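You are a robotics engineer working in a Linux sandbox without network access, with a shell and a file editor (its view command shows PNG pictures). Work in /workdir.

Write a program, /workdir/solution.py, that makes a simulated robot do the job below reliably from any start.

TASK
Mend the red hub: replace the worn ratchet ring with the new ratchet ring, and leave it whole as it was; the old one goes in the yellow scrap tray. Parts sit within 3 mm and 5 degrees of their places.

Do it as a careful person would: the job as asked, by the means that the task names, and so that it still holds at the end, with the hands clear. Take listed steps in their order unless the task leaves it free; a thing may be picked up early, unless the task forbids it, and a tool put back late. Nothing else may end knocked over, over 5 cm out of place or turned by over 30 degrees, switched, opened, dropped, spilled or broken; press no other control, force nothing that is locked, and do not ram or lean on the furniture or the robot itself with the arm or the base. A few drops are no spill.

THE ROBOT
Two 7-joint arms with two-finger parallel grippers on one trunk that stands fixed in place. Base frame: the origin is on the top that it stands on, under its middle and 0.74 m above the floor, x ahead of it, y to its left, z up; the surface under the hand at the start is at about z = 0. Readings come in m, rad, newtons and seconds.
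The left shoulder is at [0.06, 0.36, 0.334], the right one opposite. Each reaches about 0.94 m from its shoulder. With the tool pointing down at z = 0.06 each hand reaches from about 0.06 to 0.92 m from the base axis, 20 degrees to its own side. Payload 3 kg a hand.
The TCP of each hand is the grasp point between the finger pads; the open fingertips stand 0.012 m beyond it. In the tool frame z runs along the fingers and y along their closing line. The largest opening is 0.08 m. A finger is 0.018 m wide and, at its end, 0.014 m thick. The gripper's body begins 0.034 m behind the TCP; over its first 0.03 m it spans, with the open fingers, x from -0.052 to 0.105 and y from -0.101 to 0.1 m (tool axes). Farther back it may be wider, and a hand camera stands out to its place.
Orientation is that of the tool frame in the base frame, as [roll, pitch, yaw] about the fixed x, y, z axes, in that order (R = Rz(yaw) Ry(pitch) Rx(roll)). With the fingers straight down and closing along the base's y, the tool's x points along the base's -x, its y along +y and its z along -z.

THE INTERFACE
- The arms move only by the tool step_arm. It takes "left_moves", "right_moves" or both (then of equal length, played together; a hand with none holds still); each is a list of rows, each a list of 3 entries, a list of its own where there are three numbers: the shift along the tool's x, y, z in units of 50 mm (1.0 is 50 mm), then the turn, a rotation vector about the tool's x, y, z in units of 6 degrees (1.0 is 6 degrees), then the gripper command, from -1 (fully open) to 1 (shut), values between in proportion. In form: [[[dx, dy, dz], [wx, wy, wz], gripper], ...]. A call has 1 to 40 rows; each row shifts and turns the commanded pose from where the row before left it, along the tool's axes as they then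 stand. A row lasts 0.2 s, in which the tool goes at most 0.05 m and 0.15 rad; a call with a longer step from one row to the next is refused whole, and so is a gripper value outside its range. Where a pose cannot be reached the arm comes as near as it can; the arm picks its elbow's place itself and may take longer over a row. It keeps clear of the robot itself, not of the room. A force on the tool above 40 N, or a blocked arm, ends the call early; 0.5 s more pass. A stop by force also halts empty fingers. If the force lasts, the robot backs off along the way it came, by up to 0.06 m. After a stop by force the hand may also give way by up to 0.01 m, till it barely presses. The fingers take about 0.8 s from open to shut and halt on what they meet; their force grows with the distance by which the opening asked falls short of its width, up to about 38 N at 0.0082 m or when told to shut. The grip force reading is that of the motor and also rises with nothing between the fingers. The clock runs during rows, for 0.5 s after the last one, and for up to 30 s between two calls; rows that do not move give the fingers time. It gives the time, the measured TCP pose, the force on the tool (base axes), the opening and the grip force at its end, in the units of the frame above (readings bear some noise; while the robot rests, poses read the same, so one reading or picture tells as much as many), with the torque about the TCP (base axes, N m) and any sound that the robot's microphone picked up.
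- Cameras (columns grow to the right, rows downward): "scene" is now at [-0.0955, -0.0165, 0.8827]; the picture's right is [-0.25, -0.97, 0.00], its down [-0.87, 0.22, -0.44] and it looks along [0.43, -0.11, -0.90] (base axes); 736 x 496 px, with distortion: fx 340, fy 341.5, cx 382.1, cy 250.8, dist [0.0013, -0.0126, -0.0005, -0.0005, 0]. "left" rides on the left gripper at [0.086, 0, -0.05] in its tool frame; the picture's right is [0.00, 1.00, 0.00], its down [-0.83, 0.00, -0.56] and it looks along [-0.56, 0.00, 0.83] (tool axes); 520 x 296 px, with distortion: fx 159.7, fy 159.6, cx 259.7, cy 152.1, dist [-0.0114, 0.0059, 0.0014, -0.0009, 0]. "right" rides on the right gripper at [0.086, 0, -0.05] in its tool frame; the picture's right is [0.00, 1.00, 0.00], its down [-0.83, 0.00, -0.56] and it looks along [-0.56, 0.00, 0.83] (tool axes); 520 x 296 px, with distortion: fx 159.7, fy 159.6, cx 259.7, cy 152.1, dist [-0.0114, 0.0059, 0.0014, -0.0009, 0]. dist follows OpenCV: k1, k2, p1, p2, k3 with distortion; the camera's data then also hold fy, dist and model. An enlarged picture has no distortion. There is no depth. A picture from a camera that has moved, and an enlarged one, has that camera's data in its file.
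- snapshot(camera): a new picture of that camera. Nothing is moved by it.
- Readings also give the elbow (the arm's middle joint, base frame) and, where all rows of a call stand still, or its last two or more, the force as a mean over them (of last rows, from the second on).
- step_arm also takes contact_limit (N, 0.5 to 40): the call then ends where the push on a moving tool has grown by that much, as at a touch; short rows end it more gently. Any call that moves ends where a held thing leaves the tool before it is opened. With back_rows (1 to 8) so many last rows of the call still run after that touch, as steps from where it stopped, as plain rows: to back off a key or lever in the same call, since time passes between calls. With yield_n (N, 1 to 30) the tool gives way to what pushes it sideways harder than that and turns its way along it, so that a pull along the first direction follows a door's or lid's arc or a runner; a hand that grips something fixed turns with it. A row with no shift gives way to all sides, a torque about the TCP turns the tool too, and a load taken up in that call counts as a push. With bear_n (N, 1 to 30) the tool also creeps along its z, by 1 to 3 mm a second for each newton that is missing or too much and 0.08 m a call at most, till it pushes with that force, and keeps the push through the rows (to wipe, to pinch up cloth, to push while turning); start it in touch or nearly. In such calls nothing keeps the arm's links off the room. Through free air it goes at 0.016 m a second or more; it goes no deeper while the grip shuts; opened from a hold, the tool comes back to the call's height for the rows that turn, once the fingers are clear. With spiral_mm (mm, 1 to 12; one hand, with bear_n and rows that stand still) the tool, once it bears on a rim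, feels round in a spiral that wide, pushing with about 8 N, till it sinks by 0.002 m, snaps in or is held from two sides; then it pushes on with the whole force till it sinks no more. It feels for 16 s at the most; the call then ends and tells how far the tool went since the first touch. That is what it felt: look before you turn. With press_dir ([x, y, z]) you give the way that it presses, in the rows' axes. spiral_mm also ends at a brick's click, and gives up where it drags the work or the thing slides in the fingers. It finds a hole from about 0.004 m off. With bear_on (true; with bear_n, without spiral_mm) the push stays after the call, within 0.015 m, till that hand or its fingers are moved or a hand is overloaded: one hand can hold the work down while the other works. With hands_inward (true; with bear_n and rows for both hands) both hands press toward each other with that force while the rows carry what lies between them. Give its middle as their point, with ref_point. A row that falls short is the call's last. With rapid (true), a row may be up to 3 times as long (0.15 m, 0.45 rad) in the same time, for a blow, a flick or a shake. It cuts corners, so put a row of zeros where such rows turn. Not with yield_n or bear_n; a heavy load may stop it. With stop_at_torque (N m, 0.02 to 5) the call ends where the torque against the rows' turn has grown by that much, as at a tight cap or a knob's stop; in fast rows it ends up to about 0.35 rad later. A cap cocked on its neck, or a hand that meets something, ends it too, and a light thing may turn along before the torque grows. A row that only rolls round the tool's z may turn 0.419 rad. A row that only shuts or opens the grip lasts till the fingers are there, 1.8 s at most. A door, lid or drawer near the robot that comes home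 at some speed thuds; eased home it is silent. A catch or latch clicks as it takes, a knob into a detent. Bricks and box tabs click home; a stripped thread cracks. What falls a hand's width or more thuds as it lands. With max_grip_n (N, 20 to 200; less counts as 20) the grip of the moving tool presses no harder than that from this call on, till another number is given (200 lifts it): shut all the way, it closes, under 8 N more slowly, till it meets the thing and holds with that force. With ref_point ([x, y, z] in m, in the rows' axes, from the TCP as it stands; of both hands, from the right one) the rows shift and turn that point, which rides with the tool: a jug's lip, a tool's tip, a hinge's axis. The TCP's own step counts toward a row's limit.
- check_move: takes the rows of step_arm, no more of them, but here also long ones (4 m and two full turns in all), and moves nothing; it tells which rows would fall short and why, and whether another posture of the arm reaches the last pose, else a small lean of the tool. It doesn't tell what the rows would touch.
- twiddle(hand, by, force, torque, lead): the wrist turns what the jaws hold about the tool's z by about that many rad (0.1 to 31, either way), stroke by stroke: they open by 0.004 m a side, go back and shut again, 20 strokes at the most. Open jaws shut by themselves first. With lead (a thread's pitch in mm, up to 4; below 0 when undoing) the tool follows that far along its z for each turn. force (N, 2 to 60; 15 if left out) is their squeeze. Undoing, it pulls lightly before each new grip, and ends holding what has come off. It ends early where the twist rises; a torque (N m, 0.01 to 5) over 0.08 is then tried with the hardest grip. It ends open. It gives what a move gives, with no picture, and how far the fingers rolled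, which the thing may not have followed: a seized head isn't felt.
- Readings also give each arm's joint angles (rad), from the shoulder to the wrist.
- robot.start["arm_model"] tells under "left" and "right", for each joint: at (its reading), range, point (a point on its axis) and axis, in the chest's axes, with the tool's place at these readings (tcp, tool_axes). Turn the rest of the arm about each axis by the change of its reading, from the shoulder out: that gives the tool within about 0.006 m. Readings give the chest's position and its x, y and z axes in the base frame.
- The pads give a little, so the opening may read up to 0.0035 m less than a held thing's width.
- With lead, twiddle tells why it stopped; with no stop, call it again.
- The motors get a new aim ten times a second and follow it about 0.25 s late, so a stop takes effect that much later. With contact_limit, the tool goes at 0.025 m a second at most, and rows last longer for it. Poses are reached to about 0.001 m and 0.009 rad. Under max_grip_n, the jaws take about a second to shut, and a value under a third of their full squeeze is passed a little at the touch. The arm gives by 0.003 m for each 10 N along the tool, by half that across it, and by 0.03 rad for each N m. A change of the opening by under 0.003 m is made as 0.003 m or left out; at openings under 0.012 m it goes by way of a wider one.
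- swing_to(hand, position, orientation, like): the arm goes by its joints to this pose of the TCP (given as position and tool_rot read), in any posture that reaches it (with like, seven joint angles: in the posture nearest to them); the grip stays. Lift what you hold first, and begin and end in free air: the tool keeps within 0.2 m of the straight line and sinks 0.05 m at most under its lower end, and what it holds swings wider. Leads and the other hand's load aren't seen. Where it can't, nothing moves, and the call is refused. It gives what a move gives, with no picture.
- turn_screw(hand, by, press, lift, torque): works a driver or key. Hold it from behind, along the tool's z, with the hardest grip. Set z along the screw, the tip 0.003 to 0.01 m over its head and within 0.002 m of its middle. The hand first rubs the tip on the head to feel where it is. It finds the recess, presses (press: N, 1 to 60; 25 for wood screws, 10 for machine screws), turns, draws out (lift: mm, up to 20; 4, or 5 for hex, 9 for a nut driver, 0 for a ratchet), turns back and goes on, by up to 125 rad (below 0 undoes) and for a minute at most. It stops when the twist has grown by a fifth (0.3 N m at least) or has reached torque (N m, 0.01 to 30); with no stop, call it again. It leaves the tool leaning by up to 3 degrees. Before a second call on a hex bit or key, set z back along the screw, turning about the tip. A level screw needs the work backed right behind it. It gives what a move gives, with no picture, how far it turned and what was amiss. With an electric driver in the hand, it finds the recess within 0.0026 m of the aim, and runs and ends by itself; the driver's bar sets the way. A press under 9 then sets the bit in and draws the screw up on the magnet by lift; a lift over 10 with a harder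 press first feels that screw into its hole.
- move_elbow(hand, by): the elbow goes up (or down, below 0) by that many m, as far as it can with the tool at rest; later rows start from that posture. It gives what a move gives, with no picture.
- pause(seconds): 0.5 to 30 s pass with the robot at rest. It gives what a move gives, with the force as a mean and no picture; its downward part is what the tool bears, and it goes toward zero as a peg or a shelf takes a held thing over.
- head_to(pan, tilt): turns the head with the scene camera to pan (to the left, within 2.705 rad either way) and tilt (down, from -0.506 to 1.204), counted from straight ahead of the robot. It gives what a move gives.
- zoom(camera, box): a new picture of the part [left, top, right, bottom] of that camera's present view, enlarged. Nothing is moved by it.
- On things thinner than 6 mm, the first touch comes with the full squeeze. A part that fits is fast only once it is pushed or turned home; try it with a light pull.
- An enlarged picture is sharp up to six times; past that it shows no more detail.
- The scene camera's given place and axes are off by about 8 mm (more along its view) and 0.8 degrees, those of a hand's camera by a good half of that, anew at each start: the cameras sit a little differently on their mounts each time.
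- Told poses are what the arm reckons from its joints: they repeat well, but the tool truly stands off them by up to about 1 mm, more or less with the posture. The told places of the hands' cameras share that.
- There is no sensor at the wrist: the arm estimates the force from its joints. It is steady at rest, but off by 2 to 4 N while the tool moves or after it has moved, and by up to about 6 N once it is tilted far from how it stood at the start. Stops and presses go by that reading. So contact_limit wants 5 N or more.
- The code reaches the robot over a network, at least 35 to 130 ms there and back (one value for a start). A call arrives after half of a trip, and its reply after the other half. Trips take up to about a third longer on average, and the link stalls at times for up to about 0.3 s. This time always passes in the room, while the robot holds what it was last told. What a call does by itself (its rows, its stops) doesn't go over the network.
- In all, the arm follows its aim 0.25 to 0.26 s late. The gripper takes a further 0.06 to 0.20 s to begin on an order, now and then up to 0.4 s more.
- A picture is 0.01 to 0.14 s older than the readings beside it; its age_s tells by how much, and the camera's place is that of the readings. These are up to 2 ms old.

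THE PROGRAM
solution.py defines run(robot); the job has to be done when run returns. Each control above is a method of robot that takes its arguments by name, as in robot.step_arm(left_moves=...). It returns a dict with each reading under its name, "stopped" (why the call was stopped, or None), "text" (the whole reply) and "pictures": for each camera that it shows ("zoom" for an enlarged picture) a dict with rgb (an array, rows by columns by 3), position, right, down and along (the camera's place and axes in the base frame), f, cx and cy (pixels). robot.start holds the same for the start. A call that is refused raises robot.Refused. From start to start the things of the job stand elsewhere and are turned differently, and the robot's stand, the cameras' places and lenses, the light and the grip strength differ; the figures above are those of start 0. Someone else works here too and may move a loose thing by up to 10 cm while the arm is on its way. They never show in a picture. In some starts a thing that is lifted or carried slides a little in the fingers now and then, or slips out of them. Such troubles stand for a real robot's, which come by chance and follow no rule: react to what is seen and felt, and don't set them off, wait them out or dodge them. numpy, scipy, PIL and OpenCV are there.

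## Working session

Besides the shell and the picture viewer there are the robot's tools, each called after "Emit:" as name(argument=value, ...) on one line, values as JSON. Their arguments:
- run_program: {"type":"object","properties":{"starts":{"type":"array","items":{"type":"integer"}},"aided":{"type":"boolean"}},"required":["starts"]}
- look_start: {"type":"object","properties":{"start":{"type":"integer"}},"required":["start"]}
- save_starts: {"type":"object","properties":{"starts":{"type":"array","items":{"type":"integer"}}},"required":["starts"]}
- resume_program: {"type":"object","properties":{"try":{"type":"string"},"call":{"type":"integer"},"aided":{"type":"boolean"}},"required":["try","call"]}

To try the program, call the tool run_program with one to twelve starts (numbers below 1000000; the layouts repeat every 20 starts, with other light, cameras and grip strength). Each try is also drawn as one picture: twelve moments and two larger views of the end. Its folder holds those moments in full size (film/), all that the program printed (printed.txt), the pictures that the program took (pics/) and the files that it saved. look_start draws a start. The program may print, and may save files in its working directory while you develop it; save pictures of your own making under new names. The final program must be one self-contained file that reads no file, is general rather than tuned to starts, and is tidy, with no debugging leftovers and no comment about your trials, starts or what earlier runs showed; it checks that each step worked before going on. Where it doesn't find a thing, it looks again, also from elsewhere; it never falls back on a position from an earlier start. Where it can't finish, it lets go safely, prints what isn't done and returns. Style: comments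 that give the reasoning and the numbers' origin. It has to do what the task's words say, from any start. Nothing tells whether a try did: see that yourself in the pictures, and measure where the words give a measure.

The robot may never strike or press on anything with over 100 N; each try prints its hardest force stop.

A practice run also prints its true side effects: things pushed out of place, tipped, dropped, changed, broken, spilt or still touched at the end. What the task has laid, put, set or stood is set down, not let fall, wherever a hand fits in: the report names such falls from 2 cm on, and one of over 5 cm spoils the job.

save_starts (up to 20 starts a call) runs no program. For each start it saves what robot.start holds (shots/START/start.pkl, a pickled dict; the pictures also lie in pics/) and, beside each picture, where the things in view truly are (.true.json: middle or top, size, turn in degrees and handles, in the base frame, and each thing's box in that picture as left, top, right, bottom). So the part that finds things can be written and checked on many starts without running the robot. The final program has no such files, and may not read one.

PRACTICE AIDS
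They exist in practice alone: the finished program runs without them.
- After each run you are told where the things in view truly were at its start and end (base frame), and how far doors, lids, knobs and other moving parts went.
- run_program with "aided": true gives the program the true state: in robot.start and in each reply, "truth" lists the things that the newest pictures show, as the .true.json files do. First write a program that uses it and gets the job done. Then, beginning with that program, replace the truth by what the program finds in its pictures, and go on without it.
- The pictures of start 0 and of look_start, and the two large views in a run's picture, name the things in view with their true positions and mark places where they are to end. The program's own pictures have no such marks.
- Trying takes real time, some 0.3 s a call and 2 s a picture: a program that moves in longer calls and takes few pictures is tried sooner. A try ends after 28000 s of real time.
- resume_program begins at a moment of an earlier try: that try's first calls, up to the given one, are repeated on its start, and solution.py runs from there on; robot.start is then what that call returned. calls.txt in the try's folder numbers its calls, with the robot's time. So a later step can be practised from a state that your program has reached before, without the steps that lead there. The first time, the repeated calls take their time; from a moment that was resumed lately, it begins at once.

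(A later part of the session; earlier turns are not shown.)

Emit:
run_program(starts=[17,18,12,19])

```text
start 17: the program ran to its end; ended at 160 s after 139 calls; force stops 0; side effects: none; picture: runs/016_start17/film.png
truly, at the start (base frame, m): new ratchet ring middle [0.205, -0.152, 0.005], turned 124.0 degrees; black freehub body middle [0.31, -0.265, 0.14], turned -90.0 degrees; axle end cap middle [0.31, -0.265, 0.168], turned -90.0 degrees; scrap top [0.42, -0.41, 0.004], turned -90.0 degrees; seventeen-tooth sprocket middle [0.331, -0.535, 0.046], turned 180.0 degrees; yellow scrap tray middle [0.42, -0.41, 0.015], turned -90.0 degrees; twenty-one-tooth sprocket middle [0.332, -0.575, 0.054], turned 180.0 degrees; hub service leaflet middle [0.618, -0.316, 0.133], turned -91.0 degrees; fifteen-tooth sprocket middle [0.33, -0.614, 0.042], turned -90.0 degrees; sprocket cluster middle [0.33, -0.656, 0.072], turned 90.0 degrees; sprocket holder middle [0.33, -0.615, 0.019], turned -90.0 degrees; bike computer middle [0.49, -0.01, 0.009], turned -90.0 degrees
truly, at the end (base frame, m): new ratchet ring middle [0.205, -0.152, 0.005], turned 124.0 degrees; black freehub body middle [0.31, -0.265, 0.14], turned -90.0 degrees; axle end cap middle [0.412, -0.185, 0.008], turned -90.0 degrees; scrap top [0.42, -0.41, 0.004], turned -90.0 degrees; hub service leaflet middle [0.618, -0.316, 0.133], turned -91.0 degrees; seventeen-tooth sprocket middle [0.331, -0.535, 0.046], turned 180.0 degrees
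the part slipped out of the fingers
looking for the end cap
Not done: the left arm cannot get out of the way.

start 18: the program ran to its end; ended at 941 s after 681 calls; force stops 0; side effects: hs ring worn was dropped, not set down; picture: runs/016_start18/film.png
truly, at the start (base frame, m): new ratchet ring middle [0.142, 0.15, 0.005], turned 126.0 degrees; black freehub body middle [0.31, 0.035, 0.14], turned -90.0 degrees; axle end cap middle [0.31, 0.035, 0.168], turned -90.0 degrees; scrap top [0.42, -0.11, 0.004], turned -90.0 degrees; hub service leaflet middle [0.604, -0.002, 0.133], turned -94.0 degrees; twenty-one-tooth sprocket middle [0.332, -0.275, 0.054], turned 180.0 degrees; seventeen-tooth sprocket middle [0.331, -0.235, 0.046], turned 180.0 degrees; sprocket cluster middle [0.33, -0.356, 0.072], turned 90.0 degrees; yellow scrap tray middle [0.42, -0.11, 0.015], turned -90.0 degrees; bike computer middle [0.49, 0.29, 0.009], turned -90.0 degrees; fifteen-tooth sprocket middle [0.33, -0.314, 0.042], turned -90.0 degrees; nineteen-tooth sprocket middle [0.332, -0.395, 0.05], turned 180.0 degrees; sprocket holder middle [0.33, -0.315, 0.019], turned -90.0 degrees; grey arm pad middle [0.39, 0.377, 0.011], turned -90.0 degrees; cassette leaflet middle [0.634, -0.505, 0.133], turned -90.0 degrees; short silver riser middle [0.38, 0.29, 0.005], turned -90.0 degrees
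truly, at the end (base frame, m): new ratchet ring middle [0.31, 0.035, 0.124], turned -52.0 degrees; ratchet spring middle [0.296, -0.168, 0.012], turned -64.0 degrees; black freehub body middle [0.168, -0.116, 0.019], turned -113.0 degrees; axle end cap middle [0.288, -0.179, 0.008], turned 76.0 degrees; worn ratchet ring middle [0.421, -0.108, 0.009], turned -90.0 degrees; scrap top [0.42, -0.11, 0.004], turned -90.0 degrees
the part slipped out of the fingers
looking for the end cap
the part slipped out of the fingers
looking for the freehub body
the part slipped out of the fingers
looking for the spring
the part slipped out of the fingers
looking for the worn ring
the part slipped out of the fingers
looking for the new ring
Not done: the spring lies where no hand can grip it.

start 12: the program ran to its end; ended at 461 s after 387 calls; force stops 0; side effects: hs ring worn was dropped, not set down; picture: runs/016_start12/film.png
truly, at the start (base frame, m): new ratchet ring middle [0.352, -0.008, 0.005], turned 110.0 degrees; black freehub body middle [0.31, -0.115, 0.14], turned -90.0 degrees; axle end cap middle [0.31, -0.115, 0.168], turned -90.0 degrees; scrap top [0.42, -0.26, 0.004], turned -90.0 degrees; sprocket cluster middle [0.33, -0.506, 0.072], turned 90.0 degrees; twenty-one-tooth sprocket middle [0.332, -0.425, 0.054], turned 180.0 degrees; seventeen-tooth sprocket middle [0.331, -0.385, 0.046], turned 180.0 degrees; hub service leaflet middle [0.587, -0.17, 0.133], turned -90.0 degrees; fifteen-tooth sprocket middle [0.33, -0.464, 0.042], turned -90.0 degrees; nineteen-tooth sprocket middle [0.332, -0.545, 0.05], turned 180.0 degrees; sprocket holder middle [0.33, -0.465, 0.019], turned -90.0 degrees; bike computer middle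 [0.49, 0.14, 0.009], turned -90.0 degrees; yellow scrap tray middle [0.42, -0.26, 0.015], turned -90.0 degrees
truly, at the end (base frame, m): 
the part slipped out of the fingers
looking for the end cap
the part slipped out of the fingers
looking for the freehub body
the part slipped out of the fingers
looking for the freehub body
the part slipped out of the fingers
looking for the spring
the part slipped out of the fingers
looking for the worn ring
Not done: the left arm cannot get out of the way.

start 19: the program ran to its end; ended at 470 s after 402 calls; force stops 0; side effects: hs ring worn was dropped, not set down; picture: runs/016_start19/film.png
truly, at the start (base frame, m): new ratchet ring middle [0.264, 0.143, 0.005], turned -145.0 degrees; black freehub body middle [0.26, -0.015, 0.14], turned -90.0 degrees; axle end cap middle [0.26, -0.015, 0.168], turned -90.0 degrees; scrap top [0.37, -0.16, 0.004], turned -90.0 degrees; hub service leaflet middle [0.574, -0.018, 0.133], turned -89.0 degrees; bike computer middle [0.44, 0.24, 0.009], turned -90.0 degrees
truly, at the end (base frame, m): new ratchet ring middle [0.264, 0.143, 0.005], turned -145.0 degrees; ratchet spring middle [0.376, 0.148, 0.004], turned -120.0 degrees; black freehub body middle [0.385, 0.023, 0.02], turned -120.0 degrees; axle end cap middle [0.328, 0.1, 0.008], turned -75.0 degrees; worn ratchet ring middle [0.255, -0.067, 0.015], turned -16.0 degrees; yellow scrap tray middle [0.37, -0.16, 0.015], turned -90.0 degrees; seventeen-tooth sprocket middle [0.281, -0.285, 0.046], turned 180.0 degrees; twenty-one-tooth sprocket middle [0.282, -0.325, 0.054], turned 180.0 degrees; hub service leaflet middle [0.574, -0.018, 0.133], turned -89.0 degrees; fifteen-tooth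 sprocket middle [0.28, -0.364, 0.042], turned -90.0 degrees; sprocket holder middle [0.28, -0.365, 0.019], turned -90.0 degrees; tall red riser middle [0.21, 0.24, 0.01], turned -90.0 degrees; sprocket cluster middle [0.28, -0.406, 0.072], turned 90.0 degrees; short silver riser middle [0.33, 0.24, 0.005], turned -90.0 degrees; bike computer middle [0.44, 0.24, 0.009], turned -90.0 degrees; nineteen-tooth sprocket middle [0.282, -0.445, 0.05], turned 180.0 degrees
the part slipped out of the fingers
looking for the end cap
the part slipped out of the fingers
looking for the worn ring
the worn ring is no longer where it was
looking for the worn ring
Not done: the left arm cannot get out of the way.
```

```bash
cd /workdir && ls runs | tail -20 && wc -l src/*.py && cat dev/s.sh dev/o.sh
```

```text
012_start1
012_start6
013_start0
013_start1
013_start2
013_start3
014_start10
014_start4
014_start5
014_start7
014_start8
014_start9
015_start17
015_start4
015_start5
015_start8
016_start12
016_start17
016_start18
016_start19
   29 src/a_head.py
   68 src/b_geometry.py
  161 src/c_edges.py
  137 src/d_parts.py
  267 src/e_arm.py
  227 src/f_bench.py
   99 src/g_grips.py
  419 src/h_job.py
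  364 src/i_job2.py
 1771 total
#!/bin/bash
# s.sh prefix: only notes of each run
for d in /workdir/runs/$1*; do echo "== $(basename $d)"; grep -v '^ *[0-9]* \(zoom\|swing [lr]\|step_\)' $d/out.txt | grep -${2:-v} "${3:-^scene}" | sed 's/np.float[0-9]*//g; s/array//g' | cut -c1-${W:-170}; done
#!/bin/bash
# o.sh run [from] [to]: out.txt without zooms and swings
awk -v lo=${2:-0} -v hi=${3:-99999} '{ if ($1 ~ /^[0-9]+$/) n=$1; if (n>=lo && n<=hi) print }' /workdir/runs/$1/out.txt | grep -v '^ *[0-9]* zoom$' | grep -v '^ *[0-9]* swing [lr]' | sed 's/np.float[0-9]*//g; s/array//g' | cut -c1-${W:-190}
```

```bash
cd /workdir && cat src/a_head.py src/b_geometry.py src/e_arm.py
```

```text
"""Mend the red hub: change its worn ratchet ring for the new one.

The service leaflet gives the order on the upright axle: ratchet ring, spring,
freehub body, end cap. Cap, body and spring are stood on the bench, the worn
ring is laid in the scrap tray, and the hub is built up again with the new ring.

Every place comes from this run's pictures. Each part is measured just before it
is gripped, in the fingers before it is set down, and again where it was left.
A part that is not where it should be is searched for, and stood up if need be.

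Lengths are in metres and angles in radians, unless mm or degrees are named.
"""
import itertools

import cv2
import numpy as np
from numpy.linalg import inv, norm
from scipy.spatial.transform import Rotation

MM = 0.001
DEG = np.pi / 180


class Trouble(Exception):
    """A step did not work out. The job looks again and goes on from what it sees."""


class Stuck(Exception):
    """The job cannot go on."""


# ---------------------------------------------------------------- poses
# A pose is a 4 x 4 matrix that takes a thing's own coordinates to the base's.

def frame(axes=np.eye(3), origin=(0, 0, 0)):
    pose = np.eye(4)
    pose[:3, :3], pose[:3, 3] = axes, origin
    return pose


def shift(x=0.0, y=0.0, z=0.0):
    return frame(origin=(x, y, z))


def turn(x=0.0, y=0.0, z=0.0):
    return frame(cv2.Rodrigues(np.array([x, y, z], float))[0])


def nudge(six):
    """The pose for three shifts and a rotation vector."""
    return shift(*six[:3]) @ turn(*six[3:])


def carry(pose, points):
    return np.asarray(points) @ pose[:3, :3].T + pose[:3, 3]


def rotvec(pose):
    return Rotation.from_matrix(pose[:3, :3]).as_rotvec()


def gap(a, b):
    """The distance and the angle between two poses."""
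    return norm(a[:3, 3] - b[:3, 3]), norm(rotvec(inv(a) @ b))


def between(a, b, share):
    """The pose that lies this share of the straight way from a to b."""
    pose = a @ turn(*rotvec(inv(a) @ b) * share)
    pose[:3, 3] += (b[:3, 3] - a[:3, 3]) * share
    return pose


def hand_down(place, yaw=0.0, tilt=0.0):
    """Fingers down. At yaw 0 the camera is on the robot's side of the hand and
    looks ahead; a positive tilt lifts it so that it looks more steeply down."""
    return shift(*place) @ turn(z=yaw) @ turn(y=np.pi + tilt)


def lean(pose):
    """The angle between a pose's z axis and the vertical."""
    return np.arccos(np.clip(pose[2, 2], -1, 1))


def grid(*axes):
    return np.stack(np.meshgrid(*axes, indexing="ij"), -1).reshape(-1, len(axes))


def span(half, step):
    """Even steps from -half to half, with 0 among them."""
    count = int(round(half / step))
    return np.arange(-count, count + 1) * step


def ring_of(radius, z, count=24):
    angle = np.linspace(0, 2 * np.pi, count, endpoint=False)
    return np.c_[radius * np.cos(angle), radius * np.sin(angle), np.full(count, z)]


# ---------------------------------------------------------------- the arms

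OPEN = 0.08         # the largest opening
TIPS = 12 * MM      # from the TCP to the fingertips
PALM = 34 * MM      # from the TCP back to the gripper's body
HOVER = 45 * MM     # the last of the way down is made slowly, by feel
TOUCH = 6           # N; the force estimate wanders by up to 4 N while the tool moves


def box_points(xs, ys, zs, step=10):
    """Points on the faces of a box that is given in mm."""
    axes = [np.linspace(a, b, int(np.ceil((b - a) / step)) + 1) for a, b in (xs, ys, zs)]
    points = grid(*axes)
    return points[((points == points.min(0)) | (points == points.max(0))).any(1)] * MM


# The gripper in its tool frame: body, a stub, the camera on its bar, the last link.
HAND = np.vstack([box_points((-21, 21), (-102, 102), (-105, -34)),
                  box_points((-53, -21), (-16, 16), (-85, -46)),
                  box_points((21, 108), (-20, 20), (-90, -47)),
                  box_points((-30, 30), (-97, 97), (-152, -105), 15),
                  box_points((-45, 45), (-45, 45), (-200, -105), 15)])
FINGER = np.vstack([box_points((-9, 9), (0, 14), (-6, 12), 5),
                    box_points((-10, 10), (6, 21), (-20, -8), 7),
                    box_points((-11, 11), (12, 27), (-34, -22), 7)])
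# The lower half of a unit ball, for the round housings of wrist and forearm.
BALL = np.vstack([ring_of(np.sin(a), -np.cos(a), 20) for a in np.radians([20, 45, 68, 90])])


def finger_points(opening):
    finger = FINGER + [0, opening / 2, 0]
    return np.vstack([finger, finger * [1, -1, 1]])


def pad_edges(opening):
    """Three straight edges of each pad, as the hand's camera sees them (mm): its
    tip, its far back corner, and the line where black rubber meets grey finger."""
    points, tangents = [], []
    for a, b, count in (((9.26, 2, 9.44), (9.26, 9, 9.44), 12),
                        ((-9.26, 1.5, -5.06), (-9.26, 5, -5.06), 8),
                        ((9.26, 9.36, -3), (9.26, 9.36, 9), 16)):
        for side in ([1, 1, 1], [1, -1, 1]):
            line = (np.linspace(a, b, count) * MM + [0, opening / 2, 0]) * side
            points.append(line)
            tangents.append([(line[-1] - line[0]) / norm(line[-1] - line[0])] * count)
    return np.vstack(points), np.vstack(tangents)


def camera_pose(picture):
    axes = np.transpose([picture[name] for name in ("right", "down", "along")])
    return frame(Rotation.from_matrix(axes).as_matrix(), picture["position"])


class Arm:
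    """One arm with its gripper and its camera."""

    def __init__(self, robot, side, readings):
        self.robot, self.side, self.readings = robot, side, readings
        self.heard = ""
        self.grip = -1.0
        model = robot.start["arm_model"][side]
        chest = frame(np.transpose(readings["chest axes"]), readings["chest position"])
        self.rest, self.limits = np.array(model["at"]), np.array(model["range"])
        self.pivots = carry(chest, model["point"])
        self.axes = np.array(model["axis"]) @ chest[:3, :3].T
        self.axes /= norm(self.axes, axis=1, keepdims=True)
        tool_axes = Rotation.from_matrix(np.transpose(model["tool_axes"])).as_matrix()
        self.rest_tool = chest @ frame(tool_axes, model["tcp"])
        self.shoulder = self.pivots[0]
        # High over the bench there is room to turn the hand. Parked, the arm points
        # out to its own side, clear of the other arm and of the cameras.
        self.home = np.array([0.33, self.shoulder[1] / 3, 0.42])
        outward = 1.5 * np.sign(self.shoulder[1])
        self.parked = shift(*self.shoulder[:2]) @ turn(z=outward) @ hand_down((0.42, 0, 0.48))

        picture = robot.start["pictures"][side]
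        self.lens = picture["f"], np.array([picture["cx"], picture["cy"]])
        self.size = np.array(picture["rgb"].shape[1::-1], float)
        self.told_mount = self.mount = inv(self.tool) @ camera_pose(picture)
        self.pad_views = []
        self.grey = None

    def reading(self, name):
        return np.array(self.readings[f"{self.side}_{name}"])

    @property
    def tool(self):
        axes = Rotation.from_euler("xyz", self.reading("tool_rot")).as_matrix()
        return frame(axes, self.reading("position"))

    @property
    def opening(self):
        return float(self.reading("opening"))

    # The arm's own model. The postures are chosen here, so that it is known
    # beforehand where wrist and forearm will be.

    def forward(self, joints):
        """The tool's pose, and each joint's pivot and axis."""
        pose, pivots, axes = np.eye(4), [], []
        for pivot, axis, angle in zip(self.pivots, self.axes, joints - self.rest):
            pivots.append(carry(pose, pivot))
            axes.append(pose[:3, :3] @ axis)
            pose = pose @ turn(*axis * angle)
            pose[:3, 3] = pivots[-1] - pose[:3, :3] @ pivot
        return pose @ self.rest_tool, np.array(pivots), np.array(axes)

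    def solve(self, tool):
        """Joint angles for this pose with the elbow straight up (third joint at 0),
        or None if there are none well inside the limits."""
        joints = np.array([0, 0, 0, 2.0, 0, np.pi - 2.0, 0])       # bent, fingers down
        ahead = tool[:3, 3] - 0.2 * tool[:3, 2] - self.shoulder    # about the wrist
        joints[0] = np.arctan2(ahead[1], ahead[0]) * self.axes[0, 2]
        pose, _, axes = self.forward(joints)
        twist = np.arctan2(pose[:3, 1] @ tool[:3, 0], pose[:3, 0] @ tool[:3, 0])
        joints[6] = twist * np.sign(axes[6] @ pose[:3, 2])
        free = [0, 1, 3, 4, 5, 6]
        for _ in range(25):
            pose, pivots, axes = self.forward(joints)
            error = np.r_[tool[:3, 3] - pose[:3, 3], 0.3 * pose[:3, :3] @ rotvec(inv(pose) @ tool)]
            if norm(error) < MM:
                middle = self.limits[6].mean()
                joints[6] = (joints[6] - middle + np.pi) % (2 * np.pi) - np.pi + middle
                inside = abs(joints - self.limits.mean(1)) < np.ptp(self.limits, axis=1) / 2 - 0.1
                # Nearly stretched, the arm cannot follow a line. With a straight and
                # rolled wrist it can only by throwing its elbow out to one side.
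                nimble = joints[3] > 0.85 and (joints[5] > 0.35 or abs(joints[4]) < 0.4)
                return joints if inside.all() and nimble else None
            slopes = np.c_[np.cross(axes, pose[:3, 3] - pivots), 0.3 * axes][free]
            step = np.linalg.solve(slopes @ slopes.T + 1e-4 * np.eye(6), slopes @ error)
            joints[free] += step * min(1, 0.5 / abs(step).max())
        return None

    def can_sink(self, tool, top):
        """Whether the arm can come straight down to this pose from the height top."""
        return all(self.solve(shift(z=z) @ tool) is not None
                   for z in np.arange(HOVER, max(top - tool[2, 3], HOVER + MM), 0.06))

    def link_points(self, joints):
        """The undersides of wrist and forearm, which are 60 mm in radius."""
        tool, pivots, _ = self.forward(joints)
        elbow, wrist, last = pivots[3], pivots[5], carry(tool, [0, 0, -0.207])
        centres = [wrist + (elbow - wrist) * s for s in (0, 0.15, 0.3, 0.5)] + [(wrist + last) / 2]
        return np.vstack([centre + 0.06 * BALL for centre in centres])

    # Moving.

    def took(self, reply):
        self.readings.update(reply)
        self.heard += "".join(x for x in reply["text"].split("\n") if x.startswith("heard"))
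        stopped = reply["stopped"] or ""
        if "left the tool" in stopped:
            raise Trouble("the part slipped out of the fingers")
        return stopped

    def step(self, rows, **options):
        for first in range(0, len(rows), 40):
            moves = {f"{self.side}_moves": rows[first:first + 40]}
            stopped = self.took(self.robot.step_arm(**moves, **options))
            if stopped:
                return stopped
        return ""

    def rows(self, goal, pace, start=None):
        """The rows for the straight way to goal, at most pace (m) and 0.1 rad each."""
        start = self.tool if start is None else start
        distance, angle = gap(start, goal)
        count = max(1, int(np.ceil(max(distance / pace, angle / 0.1))))
        poses = [between(start, goal, k / count) for k in range(count + 1)]
        steps = [inv(a) @ b for a, b in zip(poses, poses[1:])]
        return [[(s[:3, 3] / 0.05).tolist(), (rotvec(s) / (6 * DEG)).tolist(), self.grip]
                for s in steps]

    def can_make(self, rows):
        reply = self.robot.check_move(**{f"{self.side}_moves": rows[:40]})
        return "would fall short: row" not in reply["text"]

    def can_go(self, goal):
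        return self.can_make(self.rows(goal, 20 * MM))

    def rise(self, height, pace=5 * MM, **options):
        """Straight up (or down) by this much; returns why it stopped early, if it did."""
        return self.step(self.rows(shift(z=height) @ self.tool, pace), **options)

    def lower(self, goal):
        """Over goal, then down to it or to a touch; returns the way that is left.

        Friction leaves the arm up to 1 mm off its aim, and about equally far while it
        keeps going one way. So it is aimed anew twice on the way down. At 10 mm a
        second it stops within 3 mm, or some 10 N, of even a rigid touch."""
        over = shift(z=self.tool[2, 3] - goal[2, 3]) @ goal
        if gap(self.tool, over)[0] > MM:
            self.step(self.rows(over, 3 * MM))
        for short in (12 * MM, 4 * MM, 0):
            if self.tool[2, 3] - goal[2, 3] > 1.5 * short:
                if self.step(self.rows(shift(z=short) @ goal, 2 * MM), contact_limit=TOUCH):
                    break
        return self.tool[2, 3] - goal[2, 3]

    def swing(self, joints):
        """Go to this posture by the joints. Near the other arm the robot finds no such
        way; there the tool is led along the same path in rows. False if that fails too."""
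        tool, start = self.forward(joints)[0], self.reading("joint angles")
        angles = Rotation.from_matrix(tool[:3, :3]).as_euler("xyz")
        try:
            stopped = self.took(self.robot.swing_to(hand=self.side, position=tool[:3, 3].tolist(),
                                                    orientation=angles.tolist(), like=joints.tolist()))
        except self.robot.Refused:
            poses = [self.tool] + [self.forward(j)[0] for j in np.linspace(start, joints, 5)[1:]]
            rows = [row for a, b in zip(poses, poses[1:]) for row in self.rows(b, 20 * MM, a)]
            if not self.can_make(rows):
                return False
            stopped = self.step(rows)
        if stopped:
            raise Stuck(f"the {self.side} arm has met something on its way")
        return gap(self.tool, tool)[0] < 10 * MM

    def open_to(self, opening):
        self.grip = float(np.clip(1 - 2 * opening / OPEN, -1, 1))
        self.step([[[0, 0, 0], [0, 0, 0], self.grip]])

    # Looking.

    def zoom(self, middle, times):
        """The part of the camera's view round this pixel, so many times enlarged."""
        size = self.size / np.clip(times, 1, 6)
        corner = np.clip(middle - size / 2, 0, self.size - size)
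        reply = self.robot.zoom(camera=self.side, box=np.r_[corner, corner + size].tolist())
        view = View(reply["pictures"]["zoom"], self.tool @ self.mount, self.tool)
        view.grey = self.grey
        return view

    def look_at(self, points, margin):
        """A picture that holds these points, and this much room round them."""
        local = carry(inv(self.tool @ self.mount), points)
        focal, middle = self.lens
        pixels = middle + focal * local[:, :2] / np.maximum(local[:, 2:], 0.03)
        size = np.ptp(pixels, axis=0) + 2 * margin * focal / max(local[:, 2].mean(), 0.03)
        return self.zoom((pixels.min(0) + pixels.max(0)) / 2, (self.size / size).min())

    def tiles(self):
        """Four pictures that cover the part of the view that the fingers leave free."""
        return [self.zoom(self.size * at, 2.6) for at in itertools.product((0.32, 0.68), (0.19, 0.55))]

    def pad_model(self, mount):
        return [(view, inv(mount), *edges) for view, edges in self.pad_views]

    def find_mount(self):
        """Find where the camera truly sits, from its view of the pads at two
        openings. It is told only to some 5 mm across its view and 15 mm along it."""
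        self.pad_views = []
        for opening in (0.03, OPEN):
            self.open_to(opening)
            edges = pad_edges(self.opening)
            self.pad_views.append((self.look_at(carry(self.tool, edges[0]), 20 * MM), edges))
        moves = grid(span(14 * MM, 0.7 * MM), span(14 * MM, 0.7 * MM), span(27 * MM, 1.5 * MM))
        score = sum(view.agreement(*rest, moves, blur=1.5)
                    for view, *rest in self.pad_model(self.told_mount))
        six = fit(lambda x: self.pad_model(self.told_mount @ nudge(x)),
                  np.r_[-moves[score.argmax()], 0, 0, 0], MOUNT_SPREAD, prior=np.zeros(6))
        self.mount = self.told_mount @ nudge(six)
        return min(view.agreement(*rest)[0] for view, *rest in self.pad_model(self.mount)) > 0.7


MOUNT_SPREAD = [4 * MM, 4 * MM, 8 * MM, 0.4 * DEG, 0.4 * DEG, 0.4 * DEG]
```

```bash
cd /workdir && cat src/h_job.py
```

```text
# ---------------------------------------------------------------- the job

# Margins of fingers and hand: on the way, and at a grip where there is room or not.
WIDE, ROOMY, TIGHT = (20 * MM, 24 * MM), (8 * MM, 24 * MM), (0, 8 * MM)
ABOVE_HUB = 0.22        # TCP height from which the hub is looked at


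class Job:
    def __init__(self, robot):
        self.robot = robot
        self.readings = dict(robot.start)
        self.arms = [Arm(robot, side, self.readings) for side in ("left", "right")]
        self.arm = None         # the arm that is out; the other one is parked
        self.bench = Bench([arm.shoulder for arm in self.arms])
        self.parts = self.cap, self.body, self.spring, self.worn, self.new = make_parts()
        self.new.where = "bench"
        self.hub_yaw = 0.0
        self.wall = 0.6         # no part of an arm goes farther ahead than this
        self.cap_is_fast = False
        self.first_survey = {}

    # Getting about.

    def heights(self, without=None, likely=False):
        return self.bench.heights([part for part in self.parts if part is not without
                                   and part.pose is not None and not on_axle(part)], likely)

    def held(self):
        return next((part for part in self.parts if part.where == "hand"), None)

    def other(self, arm):
        return next(other for other in self.arms if other is not arm)

    def room(self, arm, heights, margins):
        """The parked arm's shoulder bulges 0.14 m to both sides, over the bench."""
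        other, barred = self.other(arm), PLACES[..., 0] > self.wall
        for side in (-0.07, 0.07):
            barred |= away_from(other.shoulder + side * other.parked[:3, 1]) < 0.07
        return Room(np.where(barred, np.float32(2), heights), *margins)

    def route(self, start, goal, room):
        """The least height at which the arm can cross from start to goal, and its joint
        angles along that way: short swings, so that it keeps to what was checked."""
        arm, part = self.arm, self.held()
        load = finger_points(arm.opening)
        if part:
            load = np.vstack([load, carry(part.in_hand, part.corners())])

        def clear(joints):
            tool = arm.forward(joints)[0]
            hand = np.vstack([carry(tool, HAND), arm.link_points(joints)])
            return not room.overlap(carry(tool, load) - [0, 0, 20 * MM], hand).any()

        low, high = sorted((start[2, 3], goal[2, 3]))
        # A far end may be in reach only lower down; then the way slopes.
        for z in np.r_[np.arange(high, 0.56, 0.02), np.arange(high - 0.03, low, -0.03)]:
            first, last = (shift(z=max(z - pose[2, 3], 0)) @ pose for pose in (start, goal))
            ends = [arm.solve(first), arm.solve(last)]
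            if ends[0] is None and gap(arm.tool, first)[0] < MM:
                ends[0] = arm.reading("joint angles")
            if ends[0] is None or ends[1] is None or z > goal[2, 3] and not arm.can_sink(goal, z):
                continue
            sweep = abs(ends[1] - ends[0]) @ [0.8, 0.7, 0.4, 0.5, 0.25, 0.25, 0.12]   # lever arms
            if all(map(clear, np.linspace(*ends, int(sweep / 0.02) + 2))):
                return z, np.linspace(*ends, int(sweep / 0.4) + 2)[1:]
        return None

    def way_to(self, goal):
        """The routes to goal: direct, or else by way of the open air over the bench's
        middle, or else passing closer to things. None if there is no way."""
        arm = self.arm
        if arm.solve(goal) is not None:
            heights = self.heights()
            ends = [shift(*arm.home - pose[:3, 3]) @ pose for pose in (arm.tool, goal)]
            for margins, stops in itertools.product((WIDE, TIGHT), ([], ends)):
                room, poses = self.room(arm, heights, margins), [arm.tool, *stops, goal]
                legs = [self.route(*pair, room) for pair in zip(poses, poses[1:])]
                if all(legs):
                    return legs
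        return None

    def travel(self, goal):
        """Up, across and down to goal. False if the arm does not get there."""
        arm, legs = self.arm, self.way_to(goal)
        if legs is None:
            return False
        for z, swings in legs:
            if z > arm.tool[2, 3] + MM and (arm.rise(z - arm.tool[2, 3], 25 * MM)
                                            or arm.tool[2, 3] < z - 10 * MM):
                return False
            if not all(arm.swing(joints) for joints in swings):
                return False
        if gap(arm.tool, goal)[0] > 5 * MM:
            if not arm.can_go(goal) or arm.step(arm.rows(goal, 25 * MM)):
                return False
        return gap(arm.tool, goal)[0] < 10 * MM

    def approach(self, tool, opening, part):
        """To the height HOVER over this grip on the bench: quickly as far as it is
        sure to be clear, and from there on by feel."""
        arm, hover = self.arm, shift(z=HOVER) @ tool
        joints = arm.solve(hover)
        depth = self.room(arm, self.heights(without=part), TIGHT).overlap(
            carry(hover, finger_points(opening)),
            np.vstack([carry(hover, HAND), arm.link_points(joints)])).max()
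        over = depth + 25 * MM if depth else 0
        if not (self.travel(shift(z=over) @ hover) and arm.can_go(tool)):
            return False
        if self.held() is None:
            arm.open_to(opening)
        if over and arm.lower(hover) > 3 * MM:
            arm.rise(HOVER)
            return False
        return True

    def park(self):
        return self.travel(self.arm.parked)

    def use(self, arm):
        if arm is not self.arm:
            if self.arm and not self.park():
                raise Stuck(f"the {self.arm.side} arm cannot get out of the way")
            self.arm = arm
        if not arm.pad_views:
            # Over the middle of the bench, with light things behind the black pads.
            for yaw in (0, -0.6, 0.6):
                if self.travel(hand_down(arm.home, yaw, 25 * DEG)) and arm.find_mount():
                    arm.grey = bench_grey(arm.tiles())
                    return
            raise Stuck(f"the {arm.side} camera does not show its own fingers")

    def fitting(self, arm, tools, openings, heights, margins=(ROOMY, TIGHT)):
        """The numbers of those tool poses that the arm can take and has room for."""
        given = set()
        for margin in margins:
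            room = self.room(arm, heights, margin)
            for number, (tool, opening) in enumerate(zip(tools, np.resize(openings, len(tools)))):
                fingers = carry(tool, finger_points(opening))
                if number in given or room.overlap(fingers, carry(tool, HAND)).any():
                    continue
                joints = arm.solve(tool)
                if (joints is not None and not room.overlap(hand=arm.link_points(joints)).any()
                        and arm.can_sink(tool, ABOVE_HUB)):
                    given.add(number)
                    yield number

    def heights_at_axle(self):
        """On the axle the fingers pass close by the hub, as the holds provide."""
        heights = self.heights()
        heights[away_from(self.bench.hub[:3, 3]) < 0.033] = 0.108
        return heights

    def hub_hand(self, z, yaw=0.0):
        return hand_down((*self.bench.hub[:2, 3], z), self.hub_yaw + yaw)

    # Finding things.

    def survey(self, around):
        """Look down on the bench from five sides of this place, and map it."""
        arm, stations = self.arm, {}
        for offset in (-0.12, 0.13), (0.11, 0.13), (0, 0), (0.11, -0.13), (-0.12, -0.13):
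            # At a tilt of 18 degrees the tiles reach from the robot's feet to the leaflets.
            for yaw in SPINS[::3]:
                tool = hand_down((*(around + offset), 0.48), yaw, 18 * DEG) @ shift(-0.086, 0, 0.05)
                if self.travel(tool):
                    stations[offset, yaw] = arm.tiles()
                    break
        if not stations:
            raise Stuck("the arm cannot get over the bench")
        arm.grey = bench_grey(views_of(stations))
        for view in views_of(stations):
            view.grey = arm.grey
        return stations

    def hub_sightings(self):
        """Places where the head's camera sees something like the hub, best first."""
        width, height = self.robot.start["pictures"]["scene"]["rgb"].shape[1::-1]
        for pan in (0, -0.5, 0.5):
            self.robot.head_to(pan=pan, tilt=1.15)
            box = [0.2 * width, 0.15 * height, 0.8 * width, 0.75 * height]
            picture = self.robot.zoom(camera="scene", box=box)["pictures"]["zoom"]
            view = View(picture, camera_pose(picture))
            view.grey = bench_grey([view])
            dbg('scene', [(p, hub_likeness([view])[cell_of(p)]) for p in peaks(hub_likeness([view]), 0.08, 0.1)])  #D
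            likeness = hub_likeness([view]) * (PLACES[..., 0] < self.wall - 0.15)
            yield from itertools.islice(peaks(likeness, 0.08, 0.15), 2)

    def find_hub(self):
        """Roughly with the head's camera, better from above, and finely close up."""
        for place in self.hub_sightings():
            # An arm works best about half a metre from its shoulder.
            self.arms.sort(key=lambda arm: abs(norm(place - arm.shoulder[:2]) - 0.5))
            self.use(self.arms[0])
            self.first_survey = self.survey(place)
            likeness = hub_likeness(views_of(self.first_survey)) * (away_from(place) < 0.06)
            dbg('survey hub', likeness.max(), PLACES[np.unravel_index(likeness.argmax(), CELLS)])  #D
            if likeness.max() < 0.4:
                continue
            self.surveyed_around = place
            self.bench.hub = shift(*next(peaks(likeness, 0.08, 0)))
            self.bench.survey(self.first_survey)
            tools = [hand_down((*self.bench.hub[:2, 3], AXLE_TOP - PALM), yaw) for yaw in SPINS]
            for number in self.fitting(self.arm, tools, OPEN, self.heights_at_axle()):
                if (self.travel(shift(z=ABOVE_HUB - tools[number][2, 3]) @ tools[number])
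                        and self.arm.can_go(tools[number])):
                    self.hub_yaw = SPINS[number]
                    break
            if self.measure_whole_hub():
                self.wall = self.bench.hub[0, 3] + 0.38     # the room's is 0.44 m behind the hub
                for part in (self.cap, self.body, self.spring, self.worn):
                    part.pose = self.seat(part)
                return
        raise Stuck("no red hub was found")

    def seat(self, part):
        return self.bench.hub @ shift(z=part.seat) @ turn(z=self.hub_yaw)

    def look_at_hub(self, yaw=0.0):
        if not self.travel(self.hub_hand(ABOVE_HUB, yaw)):
            return None
        outline = np.vstack([ring_of(29 * MM, 0.105), ring_of(15 * MM, 0.18)])
        return self.arm.look_at(carry(self.bench.hub, outline), 10 * MM)

    def measure_whole_hub(self):
        """Fit the hub as seen from three sides. That also shows the camera's tilt,
        which the short pads alone leave uncertain by some 0.4 degrees."""
        arm = self.arm
        shape = Shape(HUB.sections[0] / MM,
                      *[(p.shape.sections[0] + [0, p.seat]) / MM for p in (self.body, self.cap)])
        views = [view for view in map(self.look_at_hub, (0.9, -0.9, 0)) if view]
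        if not views:
            return False
        moves = grid(span(12 * MM, MM), span(12 * MM, MM), [0])
        hub, _ = seek(shape, views, [self.bench.hub], moves, [MM, MM, MM, 1e-4], blur=MM)
        edges = [edges_seen(shape, hub, view, None) for view in views]

        def model(numbers):
            mount, pose = arm.told_mount @ nudge(numbers[:6]), shift(*numbers[6:]) @ hub
            return arm.pad_model(mount) + [(view, inv(view.tool @ mount) @ pose, *e)
                                           for view, e in zip(views, edges)]

        error = inv(arm.told_mount) @ arm.mount
        numbers = fit(model, np.r_[error[:3, 3], rotvec(error), 0, 0, 0],
                      MOUNT_SPREAD + [2 * MM] * 3, reaches=(4, 3, 3, 2, 2), prior=np.zeros(9))
        agreement = np.mean([view.agreement(*rest) for view, *rest in model(numbers)[2:]])
        dbg('whole hub', agreement, hub[:3, 3] + numbers[6:], numbers[:6] * 1000, rotvec(error) * 1000)  #D
        if agreement < 0.3:
            return False
        arm.mount = arm.told_mount @ nudge(numbers[:6])
        self.bench.hub = shift(*hub[:3, 3] + numbers[6:])
        for view in views_of(self.first_survey) + views:
            view.camera = view.tool @ arm.mount
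        self.bench.survey(self.first_survey)
        for view in views:
            self.bench.refine(view)
        return True

    def measure_axle(self):
        """The bare axle shows its place best, and from the very posture that threads it."""
        self.use(self.arms[0])
        view = self.look_at_hub()
        if view:
            moves = grid(span(2 * MM, 0.5 * MM), span(2 * MM, 0.5 * MM), [0])
            hub, agreement = seek(HUB, [view], [self.bench.hub], moves, [MM, MM, 0.3 * MM, 1e-4])
            dbg('axle', agreement, hub[:3, 3], (hub - self.bench.hub)[:3, 3] * 1000)  #D
            if agreement > 0.4:
                self.bench.hub = shift(*hub[:3, 3])
                return
        raise Stuck("the axle is not bare")

    def check(self, part, pose, within=10 * MM):
        """Look whether the part is about at this pose on the bench; note how it truly is."""
        view = self.arm.look_at(carry(pose, part.corners()), within + 15 * MM)
        moves = grid(span(within, MM), span(within, MM), [0])
        found, agreement = seek(part.shape, [view], [pose], moves, [MM, MM, 0.2 * MM, 0.3 * DEG],
                                self.bench.hub, blur=0.7 * MM)
        part.pose = found if shows(part, found, agreement, [view], least=0.4) else None
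        return part.pose is not None

    def check_axle(self, part):
        """Look whether the part is on the axle, and whether it sits home there."""
        views = [self.look_at_hub()]
        seat = self.seat(part)
        if not views[0]:
            raise Stuck("the arm cannot get over the hub")
        moves = grid(span(1.5 * MM, 0.5 * MM), span(1.5 * MM, 0.5 * MM), span(MM, MM))
        costs = [0.03 * norm(moves, axis=1) / MM]
        pose, agreement = seek(part.shape, views, [seat], moves, [0.5 * MM] * 3 + [DEG],
                               self.bench.hub, costs)
        off = (pose - seat)[:3, 3]
        dbg('   seat', part.name, off * 1000)  #D
        if (shows(part, pose, agreement, views, self.bench.hub, part.least)
                and norm(off[:2]) < 2.5 * MM and abs(off[2]) < 1.5 * MM and lean(pose) < 3.5 * DEG):
            part.pose, part.where = shift(*off[:2]) @ seat, "hub"
            return True
        # Not home. It may hang anywhere up the axle, also askew: that takes two views.
        views += [view for view in [self.look_at_hub(1.2) or self.look_at_hub(-1.2)] if view]
        askew = [turn(*np.array([np.cos(a), np.sin(a)]) * tip * DEG)
                 for tip in (12, 25) for a in np.arange(8) * np.pi / 4]
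        guesses = [shift(z=z - part.seat) @ seat @ part.middle @ tipped @ inv(part.middle)
                   for z in np.arange(part.seat + 4 * MM, AXLE_TOP + 5 * MM, 10 * MM)
                   for tipped in [np.eye(4), *askew]]
        moves = grid(span(3 * MM, 1.5 * MM), span(3 * MM, 1.5 * MM), span(5 * MM, MM))
        pose, agreement = seek(part.shape, views, guesses, moves, [MM] * 3 + [3 * DEG],
                               self.bench.hub, blur=0.7 * MM, tries=6)
        found = shows(part, pose, agreement, views, self.bench.hub, part.least)
        part.pose, part.where = (pose, "axle") if found else (None, "bench")
        return found

    def inspect(self, part, place, sides=2):
        """Look whether the part lies at this place, and how."""
        for arm in sorted(self.arms, key=lambda arm: arm is not self.arm):
            views = list(itertools.islice(self.close_ups(arm, place), sides))
            if views:
                return self.identify(part, place, views)
        return False

    def close_ups(self, arm, place):
        """Pictures of this place from different sides, as near as there is room."""
        taken = []
        for z in (0.08, 0.14, 0.22, 0.37):
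            # Back from the place, so that it shows 35 degrees off the vertical.
            back = min(0.7 * (z + 0.05) - 0.086, 0.07)
            tools = [shift(*place) @ turn(z=yaw) @ hand_down((-back, 0, z)) for yaw in SPINS]
            for number in self.fitting(arm, tools, OPEN, self.heights(), [ROOMY]):
                tool = tools[number]
                if (any(gap(tool, other)[1] < 70 * DEG for other in taken)
                        or self.hidden(np.r_[place, 0.01], (tool @ arm.mount)[:3, 3])):
                    continue
                self.use(arm)
                if self.travel(tool):
                    arm.open_to(OPEN)
                    view = arm.look_at([[*place, 0.01]], 0.055)
                    self.bench.refine(view)
                    taken.append(tool)
                    yield view

    def hidden(self, point, eye):
        """Whether the hub stands in the line of sight from eye to this point."""
        way = carry(inv(self.bench.hub), np.linspace(point, eye, 40)[3:])
        return ((norm(way[:, :2], axis=1) < 0.04) & (way[:, 2] < 0.18)).any()

    def identify(self, part, place, views):
        """A ring seen from one side fits a tipped pose as well as a flat one, so the
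        poses in which it lies flat on the bench get a head start."""
        poses, steps = resting_poses(part, place), span(18 * MM, 2 * MM)
        flat = [pose for pose in poses if abs(pose[2, 2]) > 0.999]
        pose, agreement = seek(part.shape, views, flat, grid(steps, steps, [0]),
                               [2 * MM, 2 * MM, 0.3 * MM, 0.3 * DEG], blur=1.2 * MM, tries=2)
        other = seek(part.shape, views, poses, grid(steps, steps, [0, TRAY_FLOOR, PLATE_TOP]),
                     [2 * MM] * 3 + [5 * DEG], blur=1.2 * MM, tries=12)
        dbg('   identify', len(views), agreement, lean(pose) / DEG, other[1], lean(other[0]) / DEG)  #D
        if other[1] > agreement + 0.1:
            pose, agreement = other
        if not shows(part, pose, agreement, views, least=0.45):
            return False
        part.pose = levelled(pose) if lean(pose) < 6 * DEG else pose
        part.where = "tray" if part is self.worn and self.in_tray(part) else "bench"
        self.bench.forget((pose @ part.middle)[:3, 3], part.shape.radius + 8 * MM)
        return True

    def likely_places(self, part, stations, earlier):
        """Where a survey shows the part's colour and differs from an earlier one, as
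        much else on the bench is grey or black."""
        images = [coloured(view, part.colour) * (changed(view, earlier[key][tile]) if key in earlier else 1)
                  for key, views in stations.items() for tile, view in enumerate(views)]
        seen = mean_of(views_of(stations), images, part.height / 2)
        patch = disc(part.shape.radius / CELL)
        around = disc(part.shape.radius / CELL + 4) - np.pad(disc(part.shape.radius / CELL + 1), 3)
        seen = cv2.filter2D(seen, -1, np.pad(patch, 4) / patch.sum() - around / around.sum())
        seen[PLACES[..., 0] > self.wall - 0.05] = 0
        for other in self.parts:
            if other.pose is not None and not on_axle(other):
                seen[away_from(other.pose[:3, 3]) < 0.02] *= 0.2
        dbg('likely', part.name, [(p, seen[cell_of(p)]) for p in itertools.islice(peaks(seen, 0.04, 0.02), 6)])  #D
        return list(itertools.islice(peaks(seen, 0.04, 0.03), 15))

    def find_new_ring(self):
        """Other things are yellow too, but only the ring has the edges of one."""
        def likeness(place):
            near = [view for view in views_of(stations) if view.holds(view.project([*place, 0]), 15)]
            moves = grid(span(8 * MM, MM), span(8 * MM, MM), [0])
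            return seek(RING, near, [shift(*place)], moves, [MM, MM, 0.2 * MM, 1e-4])[1] if near else 0

        for attempt in range(3):
            stations = self.resurvey() if attempt else self.first_survey
            places = sorted(self.likely_places(self.new, stations, {}), key=likeness, reverse=True)
            dbg('ring', [(p, likeness(p)) for p in places[:4]])  #D
            least = 0.7 - 0.25 * attempt
            if any(likeness(place) > least and self.inspect(self.new, place) for place in places[:3]):
                return
        raise Stuck("the new ring was not found")

    def resurvey(self):
        stations = self.survey(self.surveyed_around)
        self.bench.survey(stations)
        for part in self.parts:
            if part.pose is not None and part.where == "bench":
                self.bench.forget(part.pose[:3, 3], part.shape.radius + 8 * MM)
        return stations

    def search_bench(self, part):
        places = self.likely_places(part, self.resurvey(), self.first_survey)
        return any(self.inspect(part, place) for place in places[:5])

    def search(self, part):
        """First where it was last, unless looking there first has just led nowhere."""
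        print(f"looking for the {part.name}")
        looks = [self.search_bench, self.check_axle]
        if on_axle(part) and part.searches % 2 == 0:
            looks.reverse()
        part.searches += 1
        for look in looks:
            self.use(self.arms[0])
            if look(part):
                return
        raise Trouble(f"the {part.name} was not found")
```

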